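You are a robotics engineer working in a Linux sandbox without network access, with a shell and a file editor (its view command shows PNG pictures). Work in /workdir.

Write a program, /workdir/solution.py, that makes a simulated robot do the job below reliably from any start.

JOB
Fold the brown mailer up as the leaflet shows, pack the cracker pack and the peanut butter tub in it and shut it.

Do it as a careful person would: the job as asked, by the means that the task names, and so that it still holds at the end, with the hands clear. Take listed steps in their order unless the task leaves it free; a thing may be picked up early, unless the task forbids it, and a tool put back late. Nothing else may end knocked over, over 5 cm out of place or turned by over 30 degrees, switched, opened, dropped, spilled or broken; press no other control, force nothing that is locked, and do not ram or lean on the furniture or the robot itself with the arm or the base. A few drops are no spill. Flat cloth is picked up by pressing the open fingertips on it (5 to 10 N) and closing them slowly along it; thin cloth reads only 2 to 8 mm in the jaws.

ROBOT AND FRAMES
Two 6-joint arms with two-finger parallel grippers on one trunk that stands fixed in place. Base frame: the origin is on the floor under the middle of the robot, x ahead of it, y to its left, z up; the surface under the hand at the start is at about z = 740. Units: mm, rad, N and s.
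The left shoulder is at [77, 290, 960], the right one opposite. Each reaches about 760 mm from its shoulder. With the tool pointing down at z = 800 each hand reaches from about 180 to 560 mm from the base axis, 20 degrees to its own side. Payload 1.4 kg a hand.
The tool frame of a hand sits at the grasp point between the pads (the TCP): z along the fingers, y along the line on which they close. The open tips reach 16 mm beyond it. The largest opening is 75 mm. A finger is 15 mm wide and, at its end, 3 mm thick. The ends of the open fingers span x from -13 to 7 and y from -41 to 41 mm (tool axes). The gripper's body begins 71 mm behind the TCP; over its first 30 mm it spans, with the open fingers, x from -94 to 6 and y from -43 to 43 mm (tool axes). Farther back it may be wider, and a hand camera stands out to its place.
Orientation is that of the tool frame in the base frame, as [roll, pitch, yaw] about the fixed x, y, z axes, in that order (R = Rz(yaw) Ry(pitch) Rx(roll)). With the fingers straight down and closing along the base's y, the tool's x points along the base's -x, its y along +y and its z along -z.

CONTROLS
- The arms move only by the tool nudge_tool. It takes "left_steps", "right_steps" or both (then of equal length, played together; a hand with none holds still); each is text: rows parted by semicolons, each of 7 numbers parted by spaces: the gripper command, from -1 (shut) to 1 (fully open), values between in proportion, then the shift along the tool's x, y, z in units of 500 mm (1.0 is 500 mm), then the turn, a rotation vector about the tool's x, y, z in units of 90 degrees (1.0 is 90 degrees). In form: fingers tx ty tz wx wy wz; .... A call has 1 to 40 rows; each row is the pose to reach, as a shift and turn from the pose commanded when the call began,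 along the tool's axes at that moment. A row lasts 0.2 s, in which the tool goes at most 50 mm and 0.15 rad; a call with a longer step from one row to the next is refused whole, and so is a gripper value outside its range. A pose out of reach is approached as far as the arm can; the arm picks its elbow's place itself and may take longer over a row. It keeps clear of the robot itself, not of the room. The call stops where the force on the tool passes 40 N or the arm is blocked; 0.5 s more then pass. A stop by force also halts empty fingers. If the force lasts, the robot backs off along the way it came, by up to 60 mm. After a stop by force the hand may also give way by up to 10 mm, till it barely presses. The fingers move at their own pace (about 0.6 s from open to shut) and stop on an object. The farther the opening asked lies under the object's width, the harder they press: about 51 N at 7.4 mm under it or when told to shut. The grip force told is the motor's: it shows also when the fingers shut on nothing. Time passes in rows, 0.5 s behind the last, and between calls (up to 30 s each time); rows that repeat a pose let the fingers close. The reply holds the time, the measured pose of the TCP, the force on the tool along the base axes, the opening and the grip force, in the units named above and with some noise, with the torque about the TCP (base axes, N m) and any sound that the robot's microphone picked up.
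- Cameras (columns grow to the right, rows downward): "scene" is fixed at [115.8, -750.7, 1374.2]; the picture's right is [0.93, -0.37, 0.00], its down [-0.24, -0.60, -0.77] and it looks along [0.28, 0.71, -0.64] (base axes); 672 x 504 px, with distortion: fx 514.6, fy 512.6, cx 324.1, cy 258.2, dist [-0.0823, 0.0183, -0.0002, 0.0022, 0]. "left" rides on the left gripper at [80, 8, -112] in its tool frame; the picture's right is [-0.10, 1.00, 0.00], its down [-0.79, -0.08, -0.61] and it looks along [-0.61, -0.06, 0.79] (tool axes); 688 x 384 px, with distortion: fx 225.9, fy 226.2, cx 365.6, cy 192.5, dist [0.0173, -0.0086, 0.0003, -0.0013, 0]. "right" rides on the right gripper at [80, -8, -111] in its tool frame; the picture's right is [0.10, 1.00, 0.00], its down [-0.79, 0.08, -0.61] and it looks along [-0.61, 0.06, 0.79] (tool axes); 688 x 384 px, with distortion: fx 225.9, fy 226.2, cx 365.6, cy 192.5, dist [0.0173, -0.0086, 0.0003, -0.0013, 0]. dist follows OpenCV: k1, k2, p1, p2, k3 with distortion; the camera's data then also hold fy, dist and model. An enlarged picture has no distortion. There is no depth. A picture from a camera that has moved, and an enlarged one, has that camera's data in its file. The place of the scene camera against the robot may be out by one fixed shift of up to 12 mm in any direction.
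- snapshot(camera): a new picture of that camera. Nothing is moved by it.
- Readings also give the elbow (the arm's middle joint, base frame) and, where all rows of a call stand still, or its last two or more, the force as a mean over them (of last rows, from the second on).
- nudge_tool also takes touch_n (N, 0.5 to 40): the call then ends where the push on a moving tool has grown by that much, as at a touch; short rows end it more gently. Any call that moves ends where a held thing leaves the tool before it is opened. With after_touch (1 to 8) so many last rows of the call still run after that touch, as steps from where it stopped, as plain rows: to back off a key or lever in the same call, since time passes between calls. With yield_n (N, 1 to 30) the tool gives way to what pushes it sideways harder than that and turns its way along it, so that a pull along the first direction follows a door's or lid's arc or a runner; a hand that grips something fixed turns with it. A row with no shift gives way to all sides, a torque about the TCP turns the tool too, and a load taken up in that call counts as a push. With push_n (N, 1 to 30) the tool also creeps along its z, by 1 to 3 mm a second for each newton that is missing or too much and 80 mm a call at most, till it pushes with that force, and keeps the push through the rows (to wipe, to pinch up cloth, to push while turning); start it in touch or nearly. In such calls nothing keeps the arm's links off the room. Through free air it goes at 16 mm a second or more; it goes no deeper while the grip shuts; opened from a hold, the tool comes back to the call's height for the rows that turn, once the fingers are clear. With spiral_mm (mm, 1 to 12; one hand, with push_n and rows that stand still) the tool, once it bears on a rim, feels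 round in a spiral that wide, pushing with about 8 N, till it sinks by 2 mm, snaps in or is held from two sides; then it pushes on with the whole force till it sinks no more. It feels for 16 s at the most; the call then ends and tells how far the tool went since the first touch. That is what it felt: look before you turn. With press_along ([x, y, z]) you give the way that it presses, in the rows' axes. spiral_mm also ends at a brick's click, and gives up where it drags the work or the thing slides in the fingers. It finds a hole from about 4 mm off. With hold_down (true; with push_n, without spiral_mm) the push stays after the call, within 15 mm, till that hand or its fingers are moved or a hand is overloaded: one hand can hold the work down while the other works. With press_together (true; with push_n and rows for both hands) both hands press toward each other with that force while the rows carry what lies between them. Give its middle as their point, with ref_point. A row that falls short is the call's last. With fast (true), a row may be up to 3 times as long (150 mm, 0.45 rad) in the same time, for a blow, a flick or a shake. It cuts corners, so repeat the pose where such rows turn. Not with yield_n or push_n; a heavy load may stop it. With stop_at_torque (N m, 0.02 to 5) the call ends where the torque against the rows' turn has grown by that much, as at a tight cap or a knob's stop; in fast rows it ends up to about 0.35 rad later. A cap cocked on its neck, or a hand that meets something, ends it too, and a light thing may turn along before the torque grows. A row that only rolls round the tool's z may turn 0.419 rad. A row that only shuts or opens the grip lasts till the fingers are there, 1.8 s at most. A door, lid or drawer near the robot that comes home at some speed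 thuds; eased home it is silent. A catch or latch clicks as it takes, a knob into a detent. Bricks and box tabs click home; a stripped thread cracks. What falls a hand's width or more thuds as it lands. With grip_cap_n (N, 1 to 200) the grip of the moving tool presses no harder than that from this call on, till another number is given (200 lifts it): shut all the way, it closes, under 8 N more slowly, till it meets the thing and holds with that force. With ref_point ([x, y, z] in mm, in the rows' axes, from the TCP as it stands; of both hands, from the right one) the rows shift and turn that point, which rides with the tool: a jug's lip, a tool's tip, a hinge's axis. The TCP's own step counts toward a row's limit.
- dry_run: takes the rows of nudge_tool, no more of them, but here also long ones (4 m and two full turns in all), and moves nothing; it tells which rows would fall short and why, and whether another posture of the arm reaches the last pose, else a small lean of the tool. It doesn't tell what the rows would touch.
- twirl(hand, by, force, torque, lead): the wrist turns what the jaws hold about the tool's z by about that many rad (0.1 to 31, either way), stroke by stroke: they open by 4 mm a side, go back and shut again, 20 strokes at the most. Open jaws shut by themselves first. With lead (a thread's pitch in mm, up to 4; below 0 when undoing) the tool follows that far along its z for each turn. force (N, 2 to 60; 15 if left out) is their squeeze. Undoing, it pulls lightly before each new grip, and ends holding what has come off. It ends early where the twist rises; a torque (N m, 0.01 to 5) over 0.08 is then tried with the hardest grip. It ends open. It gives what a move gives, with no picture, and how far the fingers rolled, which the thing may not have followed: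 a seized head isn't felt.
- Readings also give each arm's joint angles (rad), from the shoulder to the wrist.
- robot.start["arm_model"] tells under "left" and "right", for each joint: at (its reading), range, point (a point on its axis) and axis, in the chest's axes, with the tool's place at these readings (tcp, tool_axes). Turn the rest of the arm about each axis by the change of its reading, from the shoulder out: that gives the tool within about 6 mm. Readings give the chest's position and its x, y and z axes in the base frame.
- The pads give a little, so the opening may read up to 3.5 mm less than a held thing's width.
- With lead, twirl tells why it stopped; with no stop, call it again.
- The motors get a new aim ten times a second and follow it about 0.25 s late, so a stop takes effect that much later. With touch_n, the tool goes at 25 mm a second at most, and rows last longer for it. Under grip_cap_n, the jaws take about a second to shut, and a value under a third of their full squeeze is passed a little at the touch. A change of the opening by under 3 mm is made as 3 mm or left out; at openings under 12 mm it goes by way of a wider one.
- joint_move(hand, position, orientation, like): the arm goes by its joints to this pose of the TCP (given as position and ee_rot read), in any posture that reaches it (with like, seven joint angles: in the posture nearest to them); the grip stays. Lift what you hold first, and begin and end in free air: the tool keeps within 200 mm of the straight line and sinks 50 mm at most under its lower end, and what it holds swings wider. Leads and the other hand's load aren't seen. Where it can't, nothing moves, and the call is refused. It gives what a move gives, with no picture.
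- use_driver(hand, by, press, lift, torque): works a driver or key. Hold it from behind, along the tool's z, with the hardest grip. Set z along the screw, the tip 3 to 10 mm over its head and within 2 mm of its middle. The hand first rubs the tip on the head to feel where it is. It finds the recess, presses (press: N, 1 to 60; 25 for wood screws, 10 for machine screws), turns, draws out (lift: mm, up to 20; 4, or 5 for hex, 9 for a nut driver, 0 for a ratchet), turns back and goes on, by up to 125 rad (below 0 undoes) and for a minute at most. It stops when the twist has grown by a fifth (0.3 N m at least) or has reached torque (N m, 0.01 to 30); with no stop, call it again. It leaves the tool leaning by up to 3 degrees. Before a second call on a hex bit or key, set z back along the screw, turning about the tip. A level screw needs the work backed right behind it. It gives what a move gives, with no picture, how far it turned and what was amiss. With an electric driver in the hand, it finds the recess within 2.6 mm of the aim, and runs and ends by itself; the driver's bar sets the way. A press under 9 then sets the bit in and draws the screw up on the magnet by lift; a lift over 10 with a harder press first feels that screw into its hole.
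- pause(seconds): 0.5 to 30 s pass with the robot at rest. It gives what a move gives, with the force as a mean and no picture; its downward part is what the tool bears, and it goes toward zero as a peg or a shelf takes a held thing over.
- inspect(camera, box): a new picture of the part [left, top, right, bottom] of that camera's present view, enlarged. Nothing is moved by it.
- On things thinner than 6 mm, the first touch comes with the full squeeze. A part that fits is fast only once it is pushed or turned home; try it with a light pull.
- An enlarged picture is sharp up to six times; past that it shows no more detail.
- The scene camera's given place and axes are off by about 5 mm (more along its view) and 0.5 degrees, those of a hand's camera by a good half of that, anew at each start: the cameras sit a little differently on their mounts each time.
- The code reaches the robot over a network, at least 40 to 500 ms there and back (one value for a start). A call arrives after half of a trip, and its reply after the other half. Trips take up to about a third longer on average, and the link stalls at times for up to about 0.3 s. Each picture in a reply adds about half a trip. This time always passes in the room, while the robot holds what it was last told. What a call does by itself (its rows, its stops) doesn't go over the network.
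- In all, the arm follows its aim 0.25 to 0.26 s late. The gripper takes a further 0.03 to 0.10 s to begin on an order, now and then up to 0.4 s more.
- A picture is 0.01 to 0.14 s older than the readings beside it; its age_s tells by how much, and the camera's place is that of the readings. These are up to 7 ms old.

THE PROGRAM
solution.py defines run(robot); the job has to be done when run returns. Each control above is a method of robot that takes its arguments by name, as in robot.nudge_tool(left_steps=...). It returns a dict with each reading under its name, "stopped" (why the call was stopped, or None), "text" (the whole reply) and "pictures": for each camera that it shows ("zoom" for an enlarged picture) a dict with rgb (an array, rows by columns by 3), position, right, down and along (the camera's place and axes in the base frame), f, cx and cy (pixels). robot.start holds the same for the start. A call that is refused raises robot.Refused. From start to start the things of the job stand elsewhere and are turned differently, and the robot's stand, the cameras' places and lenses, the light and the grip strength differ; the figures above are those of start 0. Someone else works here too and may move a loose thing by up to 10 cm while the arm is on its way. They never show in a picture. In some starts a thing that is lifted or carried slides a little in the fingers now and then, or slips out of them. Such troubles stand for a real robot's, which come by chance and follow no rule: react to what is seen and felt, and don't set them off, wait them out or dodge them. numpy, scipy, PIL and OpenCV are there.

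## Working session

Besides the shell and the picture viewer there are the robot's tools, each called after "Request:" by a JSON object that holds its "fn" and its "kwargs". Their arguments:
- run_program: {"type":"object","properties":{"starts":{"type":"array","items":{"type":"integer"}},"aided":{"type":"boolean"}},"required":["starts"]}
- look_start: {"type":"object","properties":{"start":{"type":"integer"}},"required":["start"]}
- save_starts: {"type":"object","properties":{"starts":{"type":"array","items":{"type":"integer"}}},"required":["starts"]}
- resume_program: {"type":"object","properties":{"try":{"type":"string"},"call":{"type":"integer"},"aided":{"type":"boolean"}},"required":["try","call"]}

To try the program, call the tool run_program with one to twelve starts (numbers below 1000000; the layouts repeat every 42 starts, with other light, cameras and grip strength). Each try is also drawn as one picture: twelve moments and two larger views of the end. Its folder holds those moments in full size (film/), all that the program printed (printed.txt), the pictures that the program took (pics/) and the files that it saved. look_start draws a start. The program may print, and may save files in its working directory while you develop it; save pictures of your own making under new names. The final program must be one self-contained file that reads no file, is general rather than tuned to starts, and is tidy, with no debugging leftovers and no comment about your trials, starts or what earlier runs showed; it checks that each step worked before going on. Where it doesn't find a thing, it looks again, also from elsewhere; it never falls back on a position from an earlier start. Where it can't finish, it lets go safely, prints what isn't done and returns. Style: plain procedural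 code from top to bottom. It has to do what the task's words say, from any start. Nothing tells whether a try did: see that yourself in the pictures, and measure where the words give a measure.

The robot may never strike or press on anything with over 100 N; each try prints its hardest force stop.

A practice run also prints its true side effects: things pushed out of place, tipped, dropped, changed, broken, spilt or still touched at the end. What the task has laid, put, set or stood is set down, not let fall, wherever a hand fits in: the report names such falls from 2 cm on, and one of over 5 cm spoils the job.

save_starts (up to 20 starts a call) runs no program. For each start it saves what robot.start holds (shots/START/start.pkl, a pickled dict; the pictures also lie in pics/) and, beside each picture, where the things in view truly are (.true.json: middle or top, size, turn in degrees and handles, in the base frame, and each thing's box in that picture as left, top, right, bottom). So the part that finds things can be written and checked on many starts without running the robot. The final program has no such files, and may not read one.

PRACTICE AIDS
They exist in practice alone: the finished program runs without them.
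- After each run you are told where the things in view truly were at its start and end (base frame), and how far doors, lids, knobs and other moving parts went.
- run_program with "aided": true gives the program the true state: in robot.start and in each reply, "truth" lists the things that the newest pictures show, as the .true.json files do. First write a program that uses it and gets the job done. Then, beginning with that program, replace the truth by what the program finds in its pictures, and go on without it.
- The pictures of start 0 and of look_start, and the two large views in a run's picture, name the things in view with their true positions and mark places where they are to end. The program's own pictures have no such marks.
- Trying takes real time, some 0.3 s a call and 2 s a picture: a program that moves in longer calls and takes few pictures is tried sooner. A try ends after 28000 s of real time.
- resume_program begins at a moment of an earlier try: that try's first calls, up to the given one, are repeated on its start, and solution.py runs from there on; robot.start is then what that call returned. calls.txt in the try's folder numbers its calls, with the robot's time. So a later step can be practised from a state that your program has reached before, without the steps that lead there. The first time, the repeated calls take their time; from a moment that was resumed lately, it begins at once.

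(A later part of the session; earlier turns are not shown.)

```bash
cd /workdir; cat src/a_geom.py src/b_model.py src/d_arm.py
```

```text
import re

import cv2
import numpy as np
from scipy.optimize import least_squares
from scipy.spatial.distance import cdist
from scipy.spatial.transform import Rotation

HANDS = ('left', 'right')
SIDE = {'left': 1.0, 'right': -1.0}
TABLE = 740.0
DOWN = np.diag([-1.0, 1.0, -1.0])
TIP = np.array([-3.0, 0.0, 16.0])
state = {}


# ---------------------------------------------------------------- poses

def pose(position=(0, 0, 0), rotation=np.eye(3)):
    T = np.eye(4)
    T[:3, :3], T[:3, 3] = rotation, position
    return T


def turn(axes, *degrees):
    """Rotation about the fixed axes named, in that order."""
    return Rotation.from_euler(axes, degrees if len(axes) > 1 else degrees[0], degrees=True).as_matrix()


def spin(vector):
    return cv2.Rodrigues(np.asarray(vector, float))[0]


def rotvec(R):
    return Rotation.from_matrix(R).as_rotvec()


def inverse(T):
    return pose(-T[:3, :3].T @ T[:3, 3], T[:3, :3].T)


def carry(T, points):
    return np.asarray(points, float) @ T[:3, :3].T + T[:3, 3]


def between(A, B, t):
    return pose(A[:3, 3] + t * (B[:3, 3] - A[:3, 3]), A[:3, :3] @ spin(t * rotvec(A[:3, :3].T @ B[:3, :3])))


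def apart(A, B):
    return np.linalg.norm(A[:3, 3] - B[:3, 3]), np.linalg.norm(rotvec(A[:3, :3].T @ B[:3, :3]))


def twist(T):
    return np.r_[T[:3, 3], rotvec(T[:3, :3])]


def untwist(x):
    return pose(x[:3], spin(x[3:6]))


# ---------------------------------------------------------------- the mailer
# Mailer frame: origin under the middle of the floor panel, u towards the lid, v to the left, z up.

CARD = 3.0


def both_halves(half):
    return half + [(u, -v) for u, v in half[::-1]]


def make_panels():
    """name: (parent, point on the crease, its axis, outline in the flat blank)."""
    notch = [(-134.5 + 10.5 * np.cos(a), 10.5 * np.sin(a)) for a in np.radians([15, 45, 70, 90])]
    corner = [(304.7 + 20 * np.sin(a), 72 + 20 * np.cos(a)) for a in np.radians([0, 30, 60, 90])]
    panels = {
        'floor': (None, (0, 0), (0, 0), both_halves([(-66.5, 108.3), (66.5, 108.3)])),
        'front': ('floor', (-66.5, 0), (0, 1), both_halves(notch + [(-134.5, 105), (-66.5, 105)])),
        'back': ('floor', (66.5, 0), (0, -1), both_halves([(66.5, 105), (135.5, 105)])),
        'lid': ('back', (135.5, 0), (0, -1), both_halves([(135.5, 97), (264, 97)])),
        'flap': ('lid', (264, 0), (0, -1), both_halves([(264, 92)] + corner))}
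    ear = [(68.5, 105), (68.5, 162.5), (72.5, 166.5), (117, 166.5), (129.5, 141), (132, 105)]
    inner = [(62.5, 184.1), (60.5, 250), (48, 250), (45.5, 253), (24.5, 253), (22, 250)]
    wing = [(136.5, 97), (138, 106), (143, 117), (152, 128), (165, 139), (178, 148), (191, 156), (235, 156), (256, 97)]
    for hand, s in SIDE.items():
        for name, parent, v, outline in (
                ('front ear', 'front', 105, [(-u, v) for u, v in ear]),
                ('back ear', 'back', 105, ear),
                ('outer', 'floor', 108.3, [(-67.3, 108.3), (-67.3, 177.3), (67.3, 177.3), (67.3, 108.3)]),
                ('top', hand + ' outer', 177.3, [(-62.5, 177.3), (-62.5, 184.1), (62.5, 184.1), (62.5, 177.3)]),
                ('inner', hand + ' top', 184.1, inner + [(-u, v) for u, v in inner[::-1]]),
                ('wing', 'lid', 97, wing)):
            panels[hand + ' ' + name] = (parent, (0, s * v), (s, 0), [(a, s * b) for a, b in outline])
    return panels


PANELS = make_panels()
NAMES = list(PANELS)
SLOTS = [[(a * 21, b * 99), (a * 49, b * 99), (a * 49, b * 103.5), (a * 21, b * 103.5)] for a in (1, -1) for b in (1, -1)]


def panel_poses(folds):
    """Where each panel is in the mailer frame, for crease angles in degrees."""
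    poses = {'floor': np.eye(4)}
    for name in NAMES[1:]:
        parent, point, axis, _ = PANELS[name]
        R, p = spin(np.radians(folds.get(name, 0.0)) * np.r_[axis, 0.0]), np.r_[point, CARD / 2]
        poses[name] = poses[parent] @ pose(p - R @ p, R)
    return poses


def make_rim(spacing=5.0):
    """Points along all panel rims: panel, place, outward normal, and the crease it lies on (0: a cut edge)."""
    rows = []
    for k, name in enumerate(NAMES):
        creases = [(j, PANELS[n]) for j, n in enumerate(NAMES) if j and name in (n, PANELS[n][0])]
        for loop, sign in [(PANELS[name][3], 1)] + [(slot, -1) for slot in SLOTS if k == 0]:
            loop = np.array(loop, float)
            sign *= np.sign(cv2.contourArea(loop.astype(np.float32), oriented=True))
            for a, b in zip(loop, np.roll(loop, -1, 0)):
                length = np.linalg.norm(b - a)
                count = int(round(length / (spacing if len(loop) > 4 or length > 30 else spacing / 2)))
                normal = sign * np.array([b[1] - a[1], a[0] - b[0]]) / length
                for p in a + np.outer((np.arange(count) + 0.5) / max(count, 1), b - a):
                    on = [j for j, (_, point, axis, _) in creases
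                          if abs((p - point) @ normal) < 0.2 and abs(normal @ axis) < 0.01]
                    rows.append(np.r_[k, p, normal, on[0] if on else 0])
    rows = np.array(rows)
    zeros = np.zeros((len(rows), 1))
    return rows[:, 0].astype(int), np.c_[rows[:, 1:3], zeros], np.c_[rows[:, 3:5], zeros], rows[:, 5].astype(int)


def make_sheet():
    """Map of the flat blank, 2 cells a millimetre, holding each panel's number plus one."""
    sheet = np.zeros((1100, 1100), np.uint8)
    for k, name in enumerate(NAMES):
        cv2.fillPoly(sheet, [np.int32((np.array(PANELS[name][3]) + (160, 275)) * 32)], k + 1, shift=4)
    return sheet


RIM_PANEL, RIM_POINT, RIM_NORMAL, RIM_CREASE = make_rim()
SHEET = make_sheet()


def hangs_on(name, crease):
    return name is not None and (name == crease or hangs_on(PANELS[name][0], crease))


def first_hit(eye, points, poses, skip=None):
    """For rays from eye through points: the share of the way at which card is met, and which panel (-1: none)."""
    nearest, panel = np.full(len(points), np.inf), np.full(len(points), -1)
    for k, name in enumerate(NAMES):
        back = inverse(poses[name])
        e, ray = carry(back, eye), (points - eye) @ back[:3, :3].T
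        for level in (0.3, CARD - 0.3):
            t = (level - e[2]) / np.where(np.abs(ray[:, 2]) < 1e-6, 1e-6, ray[:, 2])
            cell = np.clip((e[:2] + t[:, None] * ray[:, :2] + (160, 275)) * 2 + 0.5, 0, 1099).astype(int)
            hit = (SHEET[cell[:, 1], cell[:, 0]] == k + 1) & (t > 0) & (t < nearest)
            if skip is not None:
                hit &= skip != k
            nearest[hit], panel[hit] = t[hit], k
    return nearest, panel


def visible_edges(eye, folds, only):
    """The rim points of the panels named that show as edges from eye: panel, place in the blank, and direction in the blank."""
    poses = panel_poses(folds)
    stack = np.array([poses[n] for n in NAMES])
    local_eye = np.array([carry(inverse(T), eye) for T in stack])[RIM_PANEL]
    side_seen = ((local_eye - RIM_POINT) * RIM_NORMAL).sum(1) > 0
    bent = np.array([True] + [abs(folds.get(n, 0.0)) > 40 for n in NAMES[1:]])[RIM_CREASE]
    wanted = bent & np.isin(NAMES, only)[RIM_PANEL]
    chosen, points = [], []
    for level, face_seen in ((CARD, local_eye[:, 2] > CARD), (0.0, local_eye[:, 2] < 0)):
        index = np.nonzero((face_seen | side_seen) & wanted & ((RIM_CREASE == 0) | (level == 0)))[0]
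        chosen.append(index)
        points.append(RIM_POINT[index] + (0, 0, level))
    chosen, points = np.concatenate(chosen), np.vstack(points)
    panel = RIM_PANEL[chosen]
    placed = np.einsum('nij,nj->ni', stack[panel, :3, :3], points) + stack[panel, :3, 3]
    share = first_hit(eye, placed, poses, skip=panel)[0]
    free = (1 - share) * np.linalg.norm(placed - eye, axis=1) < 1.0
    return panel[free], points[free], np.cross((0, 0, 1), RIM_NORMAL[chosen[free]])


# ---------------------------------------------------------------- the hand

def hand_parts(opening):
    """Corners of the convex pieces of a hand, in its tool frame."""
    def block(x, y, z):
        return [(a, b, c) for a in x for b in y for c in z]

    parts = [block((-94, 7), (-46, 46), (-72, -101)), block((-80, -8), (-35, 35), (-101, -260)),
             block((-10, 105), (-25, 25), (-135, -100))]
    for s in (1, -1):
        def layer(x, thickness, z):
            return block(x, (s * opening / 2, s * (opening / 2 + thickness)), (z,))
        neck, root = layer((-22, 6), 7, -17), layer((-62, 7), 21, -52)
        parts += [layer((-8, 3), 3, 16) + neck, neck + root, root + layer((-94, 7), 23, -64) + layer((-94, 7), 23, -73)]
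    return [np.array(part, float) for part in parts]


# ---------------------------------------------------------------- the arms
# state['x'] holds all that is estimated from pictures, state['P'] its covariance: for each arm its joint offsets,
# sag, joint gains, base and camera mount errors; the scene camera's error; the mailer's x, y and turn.

JOINT_RANGE = np.array([[-2.58, 2.58], [-1.535, 2.059], [0.035, 3.054], [-1.535, 1.535], [0.035, 3.106], [-2.059, 2.059]])
JOINT_STIFFNESS = np.array([80, 80, 80, 10, 10, 10.0])
LINK_WEIGHT = np.array([14.4, 9.6, 4.6, 3.9, 7.8])
STRAIGHT_ELBOW = 0.45
WRIST_TO_TCP = np.array([44.0, 0.0, 166.3])
BLOCK = {'left': slice(0, 30), 'right': slice(30, 60), 'scene': slice(60, 66), 'mailer': slice(66, 69)}
MM_DEG = np.array([1, 1, 1, np.pi / 180, np.pi / 180, np.pi / 180])
ARM_MEAN = np.r_[np.zeros(6), 0, 0.05, 0.12, 0.4, 0.4, 0.4, np.zeros(18)]
ARM_SPREAD = np.r_[1, 1.5, 1.5, 3, 2.5, 3.5, 0.01, 0.08, 0.1, 0.4, 0.6, 0.6, 0.5, 0.4, 0.6, 0.6, 0.4, 0.2,
                   4, 4, 3, 0.4, 0.7, 0.1, 2, 2, 2, 0.3, 0.3, 0.3]


class Failure(Exception):
    pass


def arm_chain(hand, q):
    """The tool's pose at joint angles q, with a point on each joint's axis and that axis."""
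    s = SIDE[hand]
    R, p, points, axes = np.eye(3), np.array([60, 300 * s, 960.0]), [], []
    for link, axis, angle in (((0, 0, 0), (0, 0, -s), q[0]), ((20, 0, 0), (0, 1, 0), q[1]),
                              ((0, 0, 264), (0, 1, 0), q[2]), ((-60, 0, 245), (0, 1, 0), q[3] - np.pi / 2),
                              ((74, 0, 0), (0, 0, s), q[4] - np.pi / 2), ((0, 0, 0), (-s, 0, 0), q[5])):
        p = p + R @ link
        points.append(p)
        axes.append(R @ axis)
        R = R @ spin(np.multiply(axis, angle))
    R = R @ [[0, 0, 1], [0, 1, 0], [-1, 0, 0]]
    return pose(p + R @ WRIST_TO_TCP, R), np.array(points), np.array(axes)


def joints_for(hand, T):
    """Joint angles that give the tool pose T, or come as near as the arm's length allows."""
    s = SIDE[hand]
    wrist = T[:3, 3] - T[:3, :3] @ WRIST_TO_TCP - (60, 300 * s, 960)
    heading = np.arctan2(wrist[1], wrist[0])
    R = spin([0, 0, -heading]) @ T[:3, :3]
    pitch, swing = np.arctan2(-R[2, 2], R[0, 2]), np.arcsin(np.clip(R[1, 2], -1, 1))
    across = (spin([0, pitch, 0]) @ spin([0, 0, swing])).T @ R[:, 1]
    out, up = np.hypot(*wrist[:2]) - 20 - 74 * np.cos(pitch), wrist[2] + 74 * np.sin(pitch)
    upper, fore = 264.0, np.hypot(245, 60)
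    elbow = np.arccos(np.clip((out ** 2 + up ** 2 - upper ** 2 - fore ** 2) / (2 * upper * fore), -1, 0.99))
    shoulder = np.arctan2(out, up) - np.arctan2(fore * np.sin(elbow), upper + fore * np.cos(elbow))
    elbow += np.arctan2(60, 245)
    return np.array([-s * heading, shoulder, elbow, pitch - shoulder - elbow + np.pi / 2, np.pi / 2 + s * swing,
                     -s * np.arctan2(across[2], across[1])])


def joint_margin(hand, T):
    q = joints_for(hand, T)
    return min((q - JOINT_RANGE[:, 0]).min(), (JOINT_RANGE[:, 1] - q).min(), q[2] - STRAIGHT_ELBOW)


def joint_errors(hand, q, errors):
    T, p, axes = arm_chain(hand, q)
    centres = np.array([(p[1] + p[2]) / 2, (p[2] + p[3]) / 2, (p[3] + p[4]) / 2, p[4], carry(T, (-30, 0, -100))])
    lever = (centres[None] - p[:, None]) / 1000
    load = np.triu(lever[..., 0] * axes[:, 1:2] - lever[..., 1] * axes[:, :1], -1) @ LINK_WEIGHT
    return np.radians(errors[0] + errors[1] * load + errors[2] * (q - (0.5, 0.5, 1.5, 0.8, 1.5, 0.5)))


def base_error(hand, errors):
    base = pose((60, 300 * SIDE[hand], 960))
    return base @ untwist(errors[3] * MM_DEG) @ inverse(base)


def true_tool(hand, reading, x=None):
    """Where the tool truly is when the robot reads this pose."""
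    errors, q = (state['x'] if x is None else x)[BLOCK[hand]].reshape(5, 6), joints_for(hand, reading)
    return base_error(hand, errors) @ arm_chain(hand, q + joint_errors(hand, q, errors))[0]


def reading_for(hand, T):
    """The pose to command so that the tool truly gets to T."""
    errors = state['x'][BLOCK[hand]].reshape(5, 6)
    goal = joints_for(hand, inverse(base_error(hand, errors)) @ T)
    q = goal - joint_errors(hand, goal - joint_errors(hand, goal, errors), errors)
    return arm_chain(hand, np.clip(q, JOINT_RANGE[:, 0] + 0.015, JOINT_RANGE[:, 1] - 0.015))[0]


def pressing(hand, T, force, point=TIP):
    """The pose to aim at so that the soft arm, held at T, pushes with this force (base axes) at a point of the tool."""
    q = joints_for(hand, T)
    _, points, axes = arm_chain(hand, q)
    torques = np.cross(axes, (carry(T, point) - points) / 1000) @ force
    return arm_chain(hand, q + torques / JOINT_STIFFNESS)[0]


def reading(hand):
    reply = state['reply']
    return pose(reply[hand + '_position'], Rotation.from_euler('xyz', reply[hand + '_ee_rot']).as_matrix())


def tool(hand):
    return true_tool(hand, reading(hand))


def aimed(hand):
    return true_tool(hand, state['command'][hand])


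def begin(robot):
    state.update(robot=robot, reply=robot.start, opening={hand: 75.0 for hand in HANDS}, folds={}, latched=set(), unsure=set(), clicks=0,
                 x=np.r_[ARM_MEAN, ARM_MEAN, np.zeros(6), 360, 0, 0], random=np.random.default_rng(0),
                 P=np.diag(np.r_[ARM_SPREAD, ARM_SPREAD, 8, 8, 8, 0.5, 0.5, 0.5, 70, 90, 30] ** 2))
    state['command'] = {hand: reading(hand) for hand in HANDS}
    state['mount'] = {hand: inverse(reading(hand)) @ given_pose(robot.start['pictures'][hand]) for hand in HANDS}


# ---------------------------------------------------------------- moving

def on_the_way(hand, A, B, share):
    """A pose on the straight line from A to B; wide turns are made as the joints would make them."""
    T = between(A, B, share)
    if apart(A, B)[1] > 0.5 and share < 1:
        T[:3, :3] = arm_chain(hand, (1 - share) * joints_for(hand, A) + share * joints_for(hand, B))[0][:3, :3]
    return T


def plan_rows(paths, step):
    """One command and opening a row, taking the hands together through their lists of true poses and openings."""
    rows = {hand: [(state['command'][hand], state['opening'][hand])] for hand in paths}
    at = {hand: (aimed(hand), state['opening'][hand]) for hand in paths}
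    for k in range(max(len(path) for path in paths.values())):
        to = {hand: path[min(k, len(path) - 1)] for hand, path in paths.items()}
        gaps = np.array([apart(at[hand][0], to[hand][0]) for hand in paths])
        count = max(1, int(np.ceil((gaps / (step, min(0.13, step / 100))).max() - 0.01)))
        for share in np.arange(1, count + 1) / count:
            goals = {hand: reading_for(hand, on_the_way(hand, at[hand][0], to[hand][0], share)) for hand in paths}
            parts = int(max(np.divide(apart(rows[hand][-1][0], T), (48, 0.145)).max() for hand, T in goals.items())) + 1
            for hand, T in goals.items():
                opening = at[hand][1] + share * (to[hand][1] - at[hand][1])
                rows[hand] += [(between(rows[hand][-1][0], T, (i + 1) / parts), opening) for i in range(parts)]
        at = to
    return {hand: line[1:] for hand, line in rows.items()}


def with_openings(hand, path):
    """A pose, or a list of poses and (pose, opening) pairs, as a list of pairs."""
    opening, pairs = state['opening'][hand], []
    for item in path if isinstance(path, list) else [path]:
        T, opening = item if isinstance(item, tuple) else (item, opening)
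        pairs.append((T, opening))
    return pairs


def play(rows, options):
    """Sends up to 40 rows for each hand. Gives the number of rows that were played before any stop."""
    steps = {}
    for hand, line in rows.items():
        back = inverse(state['command'][hand])
        numbers = [np.r_[opening / 37.5 - 1, twist(back @ T) / np.repeat([500, np.pi / 2], 3)] for T, opening in line]
        steps[hand + '_steps'] = '; '.join(' '.join('%.5f' % n for n in row) for row in numbers)
    reply = state['reply'] = state['robot'].nudge_tool(**steps, **options)
    last = re.search(r'(?:stopped in|as far as the arm can:) row (\d+)', (reply['stopped'] or '') + reply['text'])
    done = int(last[1]) if last else len(line)
    state['clicks'] += reply['text'].count('click')
    for hand, line in rows.items():
        state['command'][hand], state['opening'][hand] = line[done - 1]
    for hand in HANDS:
        if reply['stopped'] or hand + ' hand out of reach' in reply['text']:
            state['command'][hand] = reading(hand)
            state['unsure'].add(hand)
    return done


def move(paths, step=40.0, **options):
    """Plays a path for each hand named, in steps of so many millimetres. Gives False if a hand was blocked."""
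    rows = plan_rows({hand: with_openings(hand, path) for hand, path in paths.items()}, step)
    waiting = {hand: (state['command'][hand], state['opening'][hand]) for hand in HANDS if hand not in paths}
    while len(next(iter(rows.values()))):
        done = play({hand: line[:40] for hand, line in rows.items()}, options)
        rows = {hand: line[done:] for hand, line in rows.items()}
        stopped = state['reply']['stopped']
        blocked = bool(stopped) and 'held thing' not in stopped or 'would meet' in state['reply']['text']
        if stopped or 'out of reach' in state['reply']['text']:
            goals = {**(waiting if stopped else {}), **{hand: line[0] for hand, line in rows.items() if line and not blocked}}
            if goals:
                play(plan_rows({hand: [(true_tool(hand, T), opening)] for hand, (T, opening) in goals.items()}, 10), {})
        if blocked:
            return False
    return True


def resync(hands):
    """After a stop the robot's command is only known roughly; in free air a move by the joints sets it anew."""
    for hand in hands:
        T = state['command'][hand]
        if hand in state['unsure'] or apart(T, reading(hand))[0] > 10:
            try:
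                state['reply'] = state['robot'].joint_move(
                    hand=hand, position=T[:3, 3].tolist(), like=list(state['reply'][hand + '_joint angles']),
                    orientation=Rotation.from_matrix(T[:3, :3]).as_euler('xyz').tolist())
                state['unsure'].discard(hand)
            except state['robot'].Refused:
                pass


def pause(seconds):
    state['reply'] = state['robot'].pause(seconds=seconds)


def set_grip(hand, opening, newtons=200):
    """Opens or shuts a hand where it stands, and gives the opening that it then reads."""
    move({hand: [(aimed(hand), opening)] * 5}, grip_cap_n=newtons)
    return state['reply'][hand + '_opening']


def settle(goals, tolerance=1.5, tries=3):
    """Works off the joints' friction: corrects the aim till the fingertips stand at their goals."""
    for _ in range(tries):
        misses = {hand: carry(goal, TIP) - carry(tool(hand), TIP) for hand, goal in goals.items()}
        off = {hand: miss for hand, miss in misses.items() if np.linalg.norm(miss) > tolerance}
        if not off:
            return
        move({hand: pose(0.8 * np.clip(miss, -8, 8)) @ aimed(hand) for hand, miss in off.items()})
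```

```bash
cd /workdir; cat src/e_look.py src/f_hands.py src/g_survey.py
```

```text
# ---------------------------------------------------------------- keeping track of the mailer

def mailer_pose(x=None):
    east, north, heading = (state['x'] if x is None else x)[BLOCK['mailer']]
    return pose((east, north, TABLE), spin([0, 0, np.radians(heading)]))


def camera_pose(view, x=None):
    x, camera = state['x'] if x is None else x, view['camera']
    if camera == 'scene':
        return view['pose'] @ untwist(x[BLOCK['scene']] * MM_DEG)
    mount = state['mount'][camera]
    return true_tool(camera, view['pose'] @ inverse(mount), x) @ mount @ untwist(x[BLOCK[camera]][24:] * MM_DEG)


def mailer_in(view, x=None):
    return inverse(camera_pose(view, x)) @ mailer_pose(x)


def arm_parts(hand):
    """Convex pieces of a whole arm, in the base frame."""
    T = tool(hand)
    points = arm_chain(hand, joints_for(hand, T))[1]
    cube = np.array([(a, b, c) for a in (-1, 1) for b in (-1, 1) for c in (-1, 1)]) * 38.0
    links = [np.vstack([a + cube, b + cube]) for a, b in zip(points[:4], points[1:5])]
    return [carry(T, part) for part in hand_parts(state['reply'][hand + '_opening'])] + links


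def open_view(picture, camera):
    """A prepared picture in which the robot's own parts are marked as hidden."""
    view = dict(prepare(picture), camera=camera)
    back = inverse(camera_pose(view))
    for hand in HANDS:
        if hand == camera:
            mount = inverse(state['mount'][hand])
            parts = [carry(mount, part) for part in hand_parts(state['reply'][hand + '_opening'])]
        else:
            parts = [carry(back, part) for part in arm_parts(hand)]
        hide(view, parts, int(view['K'][0, 0] / (32 if hand == camera else 100)))
    return view


def take_view(camera):
    return open_view(state['robot'].snapshot(camera=camera)['pictures'][camera], camera)


def expectation(view):
    """The mailer's expected pose in the camera's frame, its slopes by the estimate, and the covariance of its error."""
    x, expected = state['x'], mailer_in(view)
    slopes = np.zeros((6, len(x)))
    for k in np.r_[BLOCK[view['camera']], BLOCK['mailer']]:
        slopes[:, k] = twist(inverse(expected) @ mailer_in(view, x + 0.01 * (np.arange(len(x)) == k))) / 0.01
    noise = np.diag((np.array([0.4, 0.4, 0.4, 0.05, 0.05, 0.05]) * MM_DEG) ** 2)
    if view['camera'] != 'scene':
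        wrist = np.vstack([np.cross(np.eye(3), -inverse(expected)[:3, 3]).T, np.eye(3)])
        noise += wrist @ wrist.T * np.radians(0.2) ** 2
    return expected, slopes, slopes @ state['P'] @ slopes.T + noise


def search_poses(view, expected, spread, only):
    """The few most promising shifts and turns of the mailer within a wide spread."""
    root, random = np.linalg.cholesky(spread), state['random']
    points, shrink = random.normal(size=(3000, 6)) * 1.2, 0.3
    for blur in (7, 4, 2):
        changes = np.tile(np.eye(4), (len(points), 1, 1))
        changes[:, :3, 3], changes[:, :3, :3] = points @ root.T[:, :3], Rotation.from_rotvec(points @ root.T[:, 3:]).as_matrix()
        scores = rate_poses(view, expected, state['folds'], changes, blur, only)
        scores = scores / (abs(scores).max() + 1e-9) - 0.006 * (points ** 2).sum(1)
        if blur > 2:
            points = np.repeat(points[np.argsort(-scores)[:40]], 40, axis=0) + shrink * random.normal(size=(1600, 6))
            shrink *= 0.4
    return points[best_few(scores, points, 3, 0.6)] @ root.T


def match_view(view, only=NAMES, near=None):
    """Fits the panels named to a view, letting the folded creases give a little. near: a pose to start from."""
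    folds = state['folds']
    free = [name for name in folds if name not in state['latched']]
    expected, slopes, spread = expectation(view)
    prior = np.diag(np.r_[np.zeros(6), np.full(len(free), 3.0 ** -2)])
    prior[:6, :6] = np.linalg.inv(spread)
    blur = view['K'][0, 0] * np.sqrt(np.trace(spread[:3, :3])) / np.linalg.norm(expected[:3, 3])
    starts = [np.zeros(6) if near is None else twist(inverse(expected) @ near)]
    if near is None and blur > 4:
        starts += list(search_poses(view, expected, spread, only))
    matches = []
    for start in starts:
        found, angles, information = fit_mailer(view, expected, folds, free, prior, np.r_[start, np.zeros(len(free))], only)
        strength, weight, _ = edge_support(view, found, angles, only)
        change = twist(inverse(expected) @ found)
        surprise = change @ prior[:6, :6] @ change
        matches.append({'score': strength @ weight - 0.5 * surprise, 'support': strength @ weight / (weight.sum() + 10),
                        'surprise': surprise, 'pose': found, 'folds': angles, 'change': change, 'slopes': slopes,
                        'spread': spread, 'left_over': np.linalg.inv(information + prior)})
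    return max(matches, key=lambda match: match['score'])


def absorb(match):
    """Takes a match into the estimate."""
    gain = state['P'] @ match['slopes'].T @ np.linalg.inv(match['spread'])
    state['x'] = state['x'] + gain @ match['change']
    state['P'] = state['P'] - gain @ (match['spread'] - match['left_over'][:6, :6]) @ gain.T
    state['folds'] = match['folds']


def loosen(shift, degrees):
    """The mailer may have moved by about this much."""
    state['P'] = state['P'] + np.diag(np.r_[np.zeros(66), shift, shift, degrees] ** 2)


def forget_mailer(place, spread):
    block = BLOCK['mailer']
    state['x'][block], state['P'][block], state['P'][:, block] = place, 0, 0
    state['P'][block, block] = np.diag(np.square(spread))


def search_blank(view):
    """The best match of the flat blank anywhere in front of the robot, and the place that it started from."""
    grid = np.array([(x, y) for x in range(230, 500, 10) for y in range(-230, 231, 10)], float)
    found = []
    for heading in range(-56, 57, 7):
        forget_mailer((360, 0, heading), (1, 1, 1))
        changes = inverse(mailer_pose()) @ [pose((x, y, TABLE), mailer_pose()[:3, :3]) for x, y in grid]
        scores = rate_poses(view, mailer_in(view), {}, changes, 6)
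        found += [(scores[k], *grid[k], heading) for k in best_few(scores, grid, 3, 35)]
    found = np.array(found)
    matches = []
    for k in best_few(found[:, 0], found[:, 1:] * (1, 1, 3), 5, 40):
        forget_mailer(found[k, 1:], (18, 18, 5))
        matches.append((match_view(view), found[k, 1:]))
    return max(matches, key=lambda pair: pair[0]['score'])


def without(creases):
    return [name for name in NAMES if not any(hangs_on(name, crease) for crease in creases)]


def evidence(views, poses, folds, only):
    """How much of the pictures' edges these folds explain; rims that fall on one another count once."""
    total = 0.0
    for view, T in zip(views, poses):
        strength, weight, where = edge_support(view, T, folds, only)
        crowd = np.exp(-cdist(where, where, 'sqeuclidean') / 12.5) @ weight
        total += (strength - 0.3) @ (weight / np.maximum(crowd, 1.25))
    return total


def fit_views(views, ranges):
    """Places the mailer by its steady panels, tries each angle of the creases in ranges, then fits all together."""
    x, P, pending = state['x'], state['P'], list(ranges)
    matches = [match_view(view, without(pending)) for view in views]
    best = max(matches, key=lambda match: match['score'])
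    absorb(best)
    poses = [(match if match is best else match_view(view, without(pending)))['pose'] for view, match in zip(views, matches)]
    for name, (low, high) in ranges.items():
        pending.remove(name)
        trials = [{**state['folds'], name: angle} for angle in np.arange(low, high + 1, 3.0)]
        state['folds'] = max(trials, key=lambda folds: evidence(views, poses, folds, without(pending)))
    state.update(x=x, P=P)
    supports = []
    for view, T in zip(views, poses):
        match = match_view(view, near=T)
        absorb(match)
        supports.append(match['support'] if match['surprise'] < 40 else 0.0)
    return np.mean(supports)


def look(ranges=None, cameras=HANDS):
    """Finds the mailer anew. ranges: creases to be measured, each with the least and greatest angle it may have."""
    views = [take_view(camera) for camera in cameras]
    before, results = {key: state[key] for key in ('x', 'P', 'folds')}, []
    for shift, degrees in ((0, 0), (20, 7), (55, 18)):
        state.update(before)
        loosen(shift, degrees)
        support = fit_views(views, ranges or {})
        results.append((support - shift / 2000, {key: state[key] for key in before}))
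        if support > 0.58:
            break
    support, best = max(results, key=lambda result: result[0])
    state.update(best if support > 0.33 else before)
    return support > 0.33


# ---------------------------------------------------------------- hand poses and plain moves

ON_TABLE = pose((0, 0, TABLE))
VIEWPOINTS = ((-30, 155, 130, 35, 20, 10), (-50, 130, 170, 15, 10, 15), (-10, 190, 150, 60, 25, 10))
LID_VIEWPOINTS = ((-100, 165, 200, 100, 35, 0), (-20, 280, 190, 20, 10, 10), (10, 180, 290, 20, 10, 20))


def other(hand):
    return HANDS[1 - HANDS.index(hand)]


def polar(radius, degrees):
    return radius * np.array([np.cos(np.radians(degrees)), np.sin(np.radians(degrees))])


def fold(name):
    return state['folds'].get(name, 0.0)


def mailer_place():
    return state['x'][BLOCK['mailer']].copy()


def spot(hand, u, w, z, yaw=0.0, out=0.0, lean=0.0, frame=None):
    """The pose with the fingertips at u, w (towards the hand's own side) and z of the mailer.

    In degrees: yaw turns the fingers' heel inwards, out tips the hand to its own side, lean tips it to the robot.
    """
    s = SIDE[hand]
    R = turn('zyx', -s * yaw, -lean, -s * out) @ DOWN
    return (mailer_pose() if frame is None else frame) @ pose(np.array([u, s * w, z]) - R @ TIP, R)


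def tip_place(hand):
    """The fingertips' u, w and z."""
    return carry(inverse(mailer_pose()) @ tool(hand), TIP) * (1, SIDE[hand], 1)


def raised(T, height):
    return pose((0, 0, height)) @ T


def backed(T, distance):
    return T @ pose((0, 0, -distance))


def within_reach(hand, T):
    """T, tipped about the fingertips towards the shoulder as far as the arm needs."""
    tip = carry(T, TIP)
    axis = np.cross(tip - (60, 300 * SIDE[hand], 0), (0, 0, 1))
    for degrees in range(0, 50, 2):
        tipped = pose(tip, spin(np.radians(degrees) * axis / np.linalg.norm(axis))) @ pose(-tip) @ T
        if joint_margin(hand, tipped) > 0.12:
            break
    return tipped


def pushing(hand, T, force):
    """The aim for pushing at T with a force given along u, w and z."""
    return pressing(hand, T, mailer_pose()[:3, :3] @ np.multiply(force, (1, SIDE[hand], 1)))


def press_down(goals, newtons):
    """Lands the fingertips gently on their places and leaves them pressing there."""
    move({hand: raised(T, 18) for hand, T in goals.items()}, step=25)
    move({hand: [T, pressing(hand, T, (0, 0, -newtons))] for hand, T in goals.items()}, step=6)


def lift_off(hands, height):
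    move({hand: [tool(hand), raised(tool(hand), 12), within_reach(hand, raised(tool(hand), height))] for hand in hands}, step=20)


def shut_on_card(hands):
    move({hand: [(aimed(hand), 0)] * 5 for hand in hands}, grip_cap_n=200)
    return all(state['reply'][hand + '_opening'] > 1.2 for hand in hands)


def let_go(hands, opening):
    """Takes the load off the arms, so that they don't spring away, and opens the hands."""
    move({hand: [tool(hand)] * 2 for hand in hands}, step=8)
    move({hand: [(aimed(hand), opening)] * 5 for hand in hands}, grip_cap_n=200)


def stand_back(hands=HANDS, viewpoint=VIEWPOINTS[0]):
    move({hand: (within_reach(hand, spot(hand, *viewpoint)), 0) for hand in hands})
    resync(hands)


def measure(ranges=None, hands=HANDS, viewpoints=VIEWPOINTS):
    """Takes the hands back and looks at the mailer, from other places too if need be."""
    loosen(4, 2)
    for viewpoint in viewpoints:
        stand_back(hands, viewpoint)
        if look(ranges, hands):
            return
    raise Failure('the mailer can no longer be made out')


# ---------------------------------------------------------------- finding and placing the blank

STATION = 380.0


def find_blank():
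    for x, y, yaw in ((330, 130, 35), (300, 200, 60), (380, 110, 15)):
        move({hand: (spot(hand, x, y, 170, yaw, frame=ON_TABLE), 0) for hand in HANDS})
        views = [take_view(camera) for camera in HANDS]
        match, place = max((search_blank(view) for view in views), key=lambda pair: pair[0]['score'])
        forget_mailer(place, (18, 18, 5))
        absorb(match)
        if min(match_view(view)['support'] for view in views) > 0.3:
            for view in views:
                absorb(match_view(view))
            state['station'] = np.clip(STATION, mailer_place()[0] - 35, mailer_place()[0] + 10)
            return
        state['x'][:60], state['P'] = np.r_[ARM_MEAN, ARM_MEAN], np.diag(np.r_[ARM_SPREAD, ARM_SPREAD, np.ones(9)] ** 2)
    raise Failure('the mailer was not found')


def survey(*viewpoints):
    """Looks at the flat blank from several poses, which also tells how far off the arms' readings are."""
    for viewpoint in viewpoints:
        frame = pose(mailer_pose()[:3, 3])
        move({hand: (within_reach(hand, spot(hand, *viewpoint, frame)), 0) for hand in HANDS})
        look()


def slide_mailer(goal):
    """Drags the blank to goal (x, y, turn) under both hands' fingertips, which turn along with it."""
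    frames = [pose((x, y, TABLE), turn('z', heading)) for x, y, heading in np.linspace(mailer_place(), goal, 6)]
    touch = {hand: np.clip(3 * SIDE[hand] * mailer_place()[2], 0, 100) for hand in HANDS}
    paths = {hand: [within_reach(hand, spot(hand, u, 145, CARD, 35, 12, 0, frame)) for frame in frames] for hand, u in touch.items()}
    move({hand: (within_reach(hand, raised(path[0], 100)), 0) for hand, path in paths.items()})
    press_down({hand: path[0] for hand, path in paths.items()}, 9)
    pulls = {hand: carry(path[-1], TIP) - carry(path[-2], TIP) for hand, path in paths.items()}
    move({hand: [pressing(hand, T, 5 * pulls[hand] / (np.linalg.norm(pulls[hand]) + 1.5) - (0, 0, 9)) for T in path[1:]]
          for hand, path in paths.items()}, step=12)
    for _ in range(2):
        misses = {hand: (carry(path[-1], TIP) - carry(tool(hand), TIP)) * (1, 1, 0) for hand, path in paths.items()}
        move({hand: pose(np.clip(miss, -15, 15)) @ aimed(hand) for hand, miss in misses.items()}, step=6)
    left, right = (carry(tool(hand), TIP)[:2] for hand in HANDS)
    heading = np.degrees(np.arctan2(right[0] - left[0], left[1] - right[1]) - np.arctan2(touch['right'] - touch['left'], 290))
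    lift_off(HANDS, 90)
    forget_mailer((*(left + right) / 2 - polar(sum(touch.values()) / 2, heading), heading), (7, 7, 4))


def off_station(tolerance):
    return (abs(mailer_place() - (state['station'], 0, 0)) > tolerance).any()


def square_blank():
    """Lays the blank straight before the robot, short of the leaflet behind it and of the table's edge."""
    for viewpoints in (((-30, 130, 70, 0, 40, 0), (20, 110, 140, 40, 0, 20)), ((20, 150, 60, 70, 10, -10),), VIEWPOINTS[:1]):
        if off_station((10, 12, 3)):
            slide_mailer((state['station'], 0, 0))
        survey(*viewpoints)


def keep_station():
    """Slides the blank back if it has strayed from where the hands can work on it."""
    for _ in range(4):
        if not off_station((18, 25, 7)):
            return
        slide_mailer((state['station'], 0, 0))
        measure()
    raise Failure('the mailer could not be laid straight')
```

```bash
cd /workdir; cat src/h_walls.py src/i_roll.py
```

```text
# ---------------------------------------------------------------- raising flat panels

def about_crease(T, name, degrees):
    """T carried round with a panel as that is turned on by so many degrees."""
    _, point, axis, _ = PANELS[name]
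    crease = mailer_pose() @ panel_poses(state['folds'])[name] @ pose((*point, CARD / 2))
    return crease @ pose(rotation=spin(np.radians(degrees) * np.r_[axis, 0.0])) @ inverse(crease) @ T


def prise(hand, astride, name, length):
    """Lifts a flat panel: one finger presses behind its crease, the other grips its edge, and the wrist turns."""
    place = inverse(mailer_pose()) @ astride
    thumb = min((TIP + (0, 39, 0), TIP - (0, 39, 0)), key=lambda p: np.linalg.norm(carry(place, p)[:2]))
    inward = astride[:3, :3] @ (thumb - TIP) / 39
    move({hand: (raised(astride, 90), 75)})
    move({hand: raised(astride, 10)}, step=25)
    settle({hand: raised(astride, 8)}, 1.0)
    lag = (carry(aimed(hand), TIP) - carry(tool(hand), TIP)) * (1, 1, 0)
    move({hand: [pose(lag) @ astride, pressing(hand, astride, (0, 0, -18), 0.35 * thumb + 0.65 * TIP)]}, step=5)
    leaning = pressing(hand, astride, 3 * inward - (0, 0, 18), (thumb + TIP) / 2)
    move({hand: [leaning] + [(leaning, length - 3.5)] * 2}, step=8, grip_cap_n=200)
    start = pose(carry(tool(hand), TIP) - carry(astride, TIP) + (0, 0, 2)) @ astride
    arc = [about_crease(start, name, angle) for angle in np.linspace(0, 50, 16)]
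    arc = arc[:8] + [T for T in arc[8:] if joint_margin(hand, T) > 0.08]
    move({hand: [(pressing(hand, T, 3 * inward - (0, 0, 19), thumb), length - 8.5) for T in arc]}, step=6, grip_cap_n=12)
    set_grip(hand, 75)
    move({hand: [tool(hand), raised(arc[-2], 22), raised(arc[6], 60), raised(astride, 100)]}, step=15)


def push_over(hand, at, crease, length, start, stiffness, newtons, dwell):
    """Takes a raised panel by its edge with the pad of one finger and folds it flat onto its neighbour.

    at(s, z, opening) is the hand's pose with that finger s out from the mailer's middle and z high;
    stiffness is the force at the edge for each degree that the crease is strained.
    """
    inward = carry(at(0, 0, 0), TIP) - carry(at(1, 0, 0), TIP)

    def pad_at(s, z, opening, force=(0, 0)):
        return pressing(hand, at(s, z, opening), force[0] * inward - (0, 0, force[1])), opening

    overlap = min(15, length * np.sin(np.radians(start)) - 6)
    path = []
    for degrees in np.r_[np.linspace(start, 90, 8), 105, 120, 135, 150, 165, 176]:
        spring = stiffness * min(degrees - start, 11 + 0.4 * degrees) * (1 if degrees <= 90 else 1.3)
        force = polar(spring, degrees - 90) + polar(np.interp(degrees, (35, 70), (3.5, 0)), degrees)
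        s, z = polar(length, degrees) + (1, -overlap) if degrees <= 90 else polar(length - 16, degrees) + (0, 3)
        path.append(pad_at(crease + s, z, np.interp(degrees, (25, 75), (75, 32)), force))
    s, z = polar(length, start) + (crease + 9, -overlap)
    move({hand: [pad_at(s, 95, 75), pad_at(s, z + 12, 75)]}, step=25)
    move({hand: at(s, z, 75)}, step=7)
    settle({hand: at(s, z, 75)})
    flat = crease - length + 16
    move({hand: path + [pad_at(flat + 4, 5, 32, (0, newtons))] * dwell
          + [pad_at(flat, 8, 32), pad_at(flat + 12, 40, 32), pad_at(crease + 8, 60, 50), pad_at(crease + 14, 100, 50)]}, step=7)


def prise_up(hand, astride, name, length, least):
    """Prises a flat panel till it stays high enough for a finger to get hold of."""
    for _ in range(5):
        keep_station()
        if fold(name) > least:
            return
        prise(hand, astride(), name, length)
        measure({name: (0, 48)})
    if fold(name) <= 11:
        raise Failure('the %s panel could not be lifted' % name)


def fold_back_ear(hand):
    """Folds a back ear right over onto its wall, from where it springs back to upright."""
    name, holder = hand + ' back ear', other(hand)
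    lean = np.interp(state['station'], (330, 410), (18, 26))

    def at(s, z, opening):
        return spot(hand, 95, *((s, z) - polar(opening / 2, -10)), 0, 10, lean)

    for attempt in range(3):
        prise_up(hand, lambda: spot(hand, 92, 135, 2.5, 0, 2.2, lean), name, 61.5, 13 + 5 * attempt)
        hold = spot(holder, 95, 40, CARD, 0, 15, lean)
        move({holder: raised(hold, 100)})
        press_down({holder: hold}, 18)
        push_over(hand, at, 105, 61.5, fold(name), 0.03, 4, 1 + 3 * attempt)
        lift_off([holder], 100)
        measure({name: (0, 111)})
        if fold(name) > 83:
            return
    raise Failure('the %s does not stay up' % name)


# ---------------------------------------------------------------- the front wall and its ears

def fold_front_wall():
    """Folds the front wall right over onto the floor, from where it springs back to upright."""
    def at(s, z, opening):
        return spot('right', opening / 2 - s, 65, z, 90, 25)

    for attempt in range(3):
        prise_up('right', lambda: spot('right', -99.5, 50, 2, 90, 8, 2.2), 'front', 68, 18.5 + 2 * attempt)
        hold = spot('left', 30, 55, CARD, 90, 25)
        move({'left': raised(hold, 110), 'right': spot('right', -100, 90, 110, 90, 20)})
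        press_down({'left': hold}, 25)
        push_over('right', at, 66.5, 68, min(fold('front'), 85), 0.085, 18, 10 + 10 * attempt)
        lift_off(['left'], 110)
        measure({'front': (9, 111), 'left front ear': (-69, 9), 'right front ear': (-69, 9)})
        if fold('front') > 86:
            state['station'] = min(state['station'], STATION)
            return
    raise Failure('the front wall does not stay up')


def on_front_wall(hand, w):
    return spot(hand, -72.5, w, 42, 90, 27, 8)


def hold_front_wall(hand):
    grasp = on_front_wall(hand, 63)
    move({hand: [(raised(grasp, 60), 40), raised(grasp, 35)]})
    move({hand: grasp}, step=15)
    set_grip(hand, 0)
    move({hand: pressing(hand, tool(hand), (0, 0, -10))}, step=8)


def ear_jaws(hand, degrees, z=38):
    """One finger behind a front ear that stands at this angle, the other in front of the wall."""
    w, u = polar(42, degrees) + (105, -72) + polar(6, degrees - 90)
    front = min(u, -86)
    return spot(hand, (u + front) / 2, w, z, 90, 27, 4), u - front


def fold_front_ear(hand):
    """Sweeps a front ear round with one finger and squeezes it against the wall, which the other hand holds."""
    name, holder = hand + ' front ear', other(hand)
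    for attempt in range(3):
        keep_station()
        start, shut = fold(name) - 22, on_front_wall(hand, 64)
        hold_front_wall(holder)
        move({hand: [ear_jaws(hand, start, 100), ear_jaws(hand, start, 75)]}, step=30)
        move({hand: [ear_jaws(hand, degrees) for degrees in np.linspace(start, 165, 12)]}, step=8)
        move({hand: [(shut, 20)] + [(shut, 0)] * (3 + 3 * attempt) + [(shut, 22)] * 2
              + [ear_jaws(hand, degrees) for degrees in (165, 150, 130, 110, 90, 70)] + [ear_jaws(hand, 70, 100)]}, step=12)
        move({holder: pressing(holder, about_crease(tool(holder), 'front', 9), (0, 0, -10))}, step=4)
        let_go([holder], 36)
        lift_off([holder], 60)
        measure({'front': (60, 102), name: (-60, 111)})
        if fold(name) > 83:
            return
    raise Failure('the %s does not stay in' % name)


# ---------------------------------------------------------------- the back wall

def ear_grip():
    """The u and z at which the back ears are pinched."""
    return polar(54, fold('back') + 46) + (66.5, 1.5)


def least_lean():
    """The farther out the back ears are, the more the hands have to lean to reach them."""
    return np.interp(mailer_place()[0] + ear_grip()[0], (388, 476, 515, 540), (-14, -3, 6, 14))


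def take_back_ears(hands, lean):
    u, z = ear_grip()
    grasps = {hand: spot(hand, u, 105, z, lean=lean) for hand in hands}
    move({hand: (within_reach(hand, raised(T, 60)), 36) for hand, T in grasps.items()})
    move({hand: [within_reach(hand, raised(T, 35)), T] for hand, T in grasps.items()}, step=15)
    settle(grasps)
    return shut_on_card(hands)


def leave_back_ears(hands):
    let_go(hands, 36)
    move({hand: [backed(tool(hand), 45), pose((0, 20 * SIDE[hand], 30)) @ backed(tool(hand), 60)] for hand in hands}, step=20)


def turn_back_wall(hands, degrees, goal):
    """Turns the wall by the ears that are held and, as the lid leaves the table, draws the mailer to goal.

    Pressing down keeps the floor on the table, but it opposes the turn until the grip has passed over the crease.
    """
    start, paths = mailer_place(), {hand: [] for hand in hands}
    for share in np.linspace(0, 1, 9):
        angle, (x, y, heading) = fold('back') + share * (degrees - fold('back')), start + share ** 2 * (goal - start)
        drawn = pose((x, y, TABLE), turn('z', heading)) @ inverse(mailer_pose())
        force = (0, 0, -np.interp(angle, (35, 60, 80), (2, 6, 15)) / len(hands))
        for hand in hands:
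            paths[hand].append(pressing(hand, drawn @ about_crease(tool(hand), 'back', angle - fold('back')), force))
    move(paths, step=6)
    state['folds'] = {'lid': -5.0, 'flap': 0.0, **state['folds'], 'back': degrees}
    state['x'][BLOCK['mailer']] = goal
    loosen(np.linalg.norm(goal - start) / 8, np.linalg.norm(goal - start) / 25)


def hold_back_wall():
    """Leaves the left hand holding the back wall just short of upright and the mailer down."""
    for _ in range(3):
        keep_station()
        lean = least_lean()
        if take_back_ears(HANDS, lean):
            state['station'] = STATION
            turn_back_wall(HANDS, min(62, fold('back') + 50 - lean), np.array([STATION, 0, 0]))
            leave_back_ears(['left'])
            measure({'back': (15, 75)}, ['left'])
            if fold('back') > 38 and take_back_ears(['left'], max(fold('back') - 55, least_lean())):
                break
        leave_back_ears(HANDS)
        measure({'back': (0, 45)})
    else:
        raise Failure('the back wall could not be raised')
    leave_back_ears(['right'])
    stand_back(['right'])
    for _ in range(4):
        turn_back_wall(['left'], 89, mailer_place())
        measure({'back': (70, 100)}, ['right'])
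        if 86.5 < fold('back') < 90.5:
            return


def make_room_in_front():
    """Too near the robot for work on the front wall: the back wall is raised first, and the mailer drawn out by it.

    The floor is held down while the wall is eased back, or the lid would swing the mailer over.
    """
    if state['station'] < STATION - 12:
        hold_back_wall()
        pause(6)
        hold = spot('right', -40, 45, CARD, 90, 20)
        move({'right': raised(hold, 110)})
        press_down({'right': hold}, 10)
        turn_back_wall(['left'], 54, mailer_place())
        leave_back_ears(['left'])
        lift_off(['right'], 110)
        measure({'back': (24, 60)})


# ---------------------------------------------------------------- rolling the side walls

OUTER, INNER = 1, -1


def finger_at(hand, which, w, z, opening, out, inward=0, down=0):
    """The aim and opening that put the outer or the inner fingertip at w and z, pushing inwards and down."""
    w, z = (w, z) - which * polar(opening / 2, -out)
    force = mailer_pose()[:3, :3] @ (0, -SIDE[hand] * inward, -down)
    return pressing(hand, spot(hand, 8, w, z, 0, out, 25), force, TIP + (0, which * SIDE[hand] * opening / 2, 0)), opening


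def finger_place(hand, which):
    tip = TIP + (0, which * SIDE[hand] * state['reply'][hand + '_opening'] / 2, 0)
    return carry(inverse(mailer_pose()) @ tool(hand), tip) * (1, SIDE[hand], 1)


def raise_side(hand):
    """The other hand tips the tray, so that a finger gets under the side's edge and can raise it."""
    keeper = other(hand)
    level, edge = aimed(keeper), mailer_pose() @ pose((0, SIDE[keeper] * 108, 0))
    move({keeper: edge @ pose(rotation=turn('x', 5 * SIDE[hand])) @ inverse(edge) @ level}, step=5)
    move({hand: [finger_at(hand, OUTER, 280, 90, 75, 40), finger_at(hand, OUTER, 275, 22, 75, 40)]}, step=25)
    move({hand: [finger_at(hand, OUTER, 268, 5, 75, 40), finger_at(hand, OUTER, 234, 5, 75, 40)]}, step=8)
    move({keeper: level, hand: finger_at(hand, OUTER, 234, 18, 75, 40)}, step=5)
    move({hand: [finger_at(hand, OUTER, *polar(radius, degrees) + (108.3, 1.5), 75, out, 3 * np.sin(np.radians(degrees)))
                 for radius, degrees, out in ((127, 22, 40), (124, 45, 40), (114, 65, 35), (100, 80, 27), (90, 89, 20))]}, step=8)


def break_top_crease(hand):
    """Pushes just above the narrow top strip, which a push on the far edge would leave straight."""
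    move({hand: raised(aimed(hand), 90 - finger_place(hand, OUTER)[2])}, step=5)
    move({hand: [finger_at(hand, OUTER, w, z, 75, 20, inward, down)
                 for w, z, inward, down in ((105, 88, 6, 6), (101, 86, 8, 12), (96, 83, 7, 14), (92, 77, 4, 15))]}, step=5)
    move({hand: [finger_at(hand, OUTER, w, z, 75, out)
                 for w, z, out in ((92, 76, 20), (105, 90, 20), (150, 90, 30), (175, 110, 30), (180, 160, 30))]}, step=12)


def roll_inner_wall(hand):
    """Takes the inner wall over the ears and down with the inner finger, while the outer one meets the outer wall."""
    move({hand: [finger_at(hand, INNER, 200, 160, 40, 35), finger_at(hand, INNER, 190, 100, 40, 35)]}, step=20)
    move({hand: [finger_at(hand, INNER, w, z, opening, out, down=down) for w, z, opening, out, down in (
        (150, 100, 60, 35, 0), (110, 110, 70, 35, 0), (75, 108, 75, 35, 1), (54, 94, 75, 30, 2), (46, 76, 75, 25, 2),
        (47, 55, 70, 15, 3), (55, 37, 60, 5, 3), (66, 24, 48, 0, 3), (75, 17, 38, 0, 3), (84, 16, 28, 0, 0),
        (92, 17, 19, 0, -2))]}, step=7)


def seat_tabs(hand):
    """Squeezes the double wall lightly till the tabs stand over their slots, then slides the grip down till they click."""
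    for _ in range(3):
        move({hand: [tool(hand)] * 2}, step=8)
        for _ in range(6):
            set_grip(hand, 14)
            if set_grip(hand, 8.5) < 9.6 and state['reply'][hand + '_grip_force'] < 14:
                break
        start = tool(hand)
        for newtons in (14, 20):
            if state['clicks'] < 2:
                move({hand: [pushing(hand, start, (0, 0, -newtons))] * 2}, step=4)
        if state['clicks'] >= 2:
            return True
        let_go([hand], 16)
        move({hand: spot(hand, 8, 104, 20, lean=25)}, step=5)
    return False


def on_side_wall(hand):
    return spot(hand, 8, 105, 28, lean=22)


def hold_side_wall(hand):
    move({hand: [(backed(on_side_wall(hand), 95), 45), backed(on_side_wall(hand), 60)]})
    move({hand: on_side_wall(hand)}, step=15)
    set_grip(hand, 0)
    move({hand: pushing(hand, tool(hand), (0, 0, -15))}, step=6)


def leave_side_wall(hand):
    let_go([hand], 40)
    move({hand: backed(tool(hand), 90)}, step=15)


def roll_side(hand):
    state['clicks'] = 0
    raise_side(hand)
    break_top_crease(hand)
    roll_inner_wall(hand)
    latched = seat_tabs(hand)
    leave_side_wall(hand)
    if not latched:
        raise Failure('the tabs of the %s wall did not click into their slots' % hand)
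    fast = {'front': 88.5, 'back': 88.5, hand + ' front ear': 90.0, hand + ' back ear': 90.0,
            hand + ' outer': 90.0, hand + ' top': 80.5, hand + ' inner': 99.5}
    state['folds'] = {**state['folds'], **fast}
    state['latched'].update(fast)


def change_holder():
    measure(hands=['right'])
    hold_side_wall('right')
    leave_back_ears(['left'])
    measure(hands=['left'])


def press_top(hand):
    """Presses the top strip level, which sets the tabs deep in their slots."""
    top = spot(hand, 0, 102, 72, 90, -5, 20)
    move({hand: (raised(top, 70), 0)})
    move({hand: raised(top, 15)}, step=25)
    settle({hand: raised(top, 12)})
    lag = pose((carry(aimed(hand), TIP) - carry(tool(hand), TIP)) * (1, 1, 0))
    move({hand: [lag @ top] + [lag @ pressing(hand, top, (0, 0, -16))] * 8}, step=6)
    lift_off([hand], 70)
    stand_back([hand])
    state['folds'] = {**state['folds'], hand + ' top': 86.5, hand + ' inner': 93.5}
```

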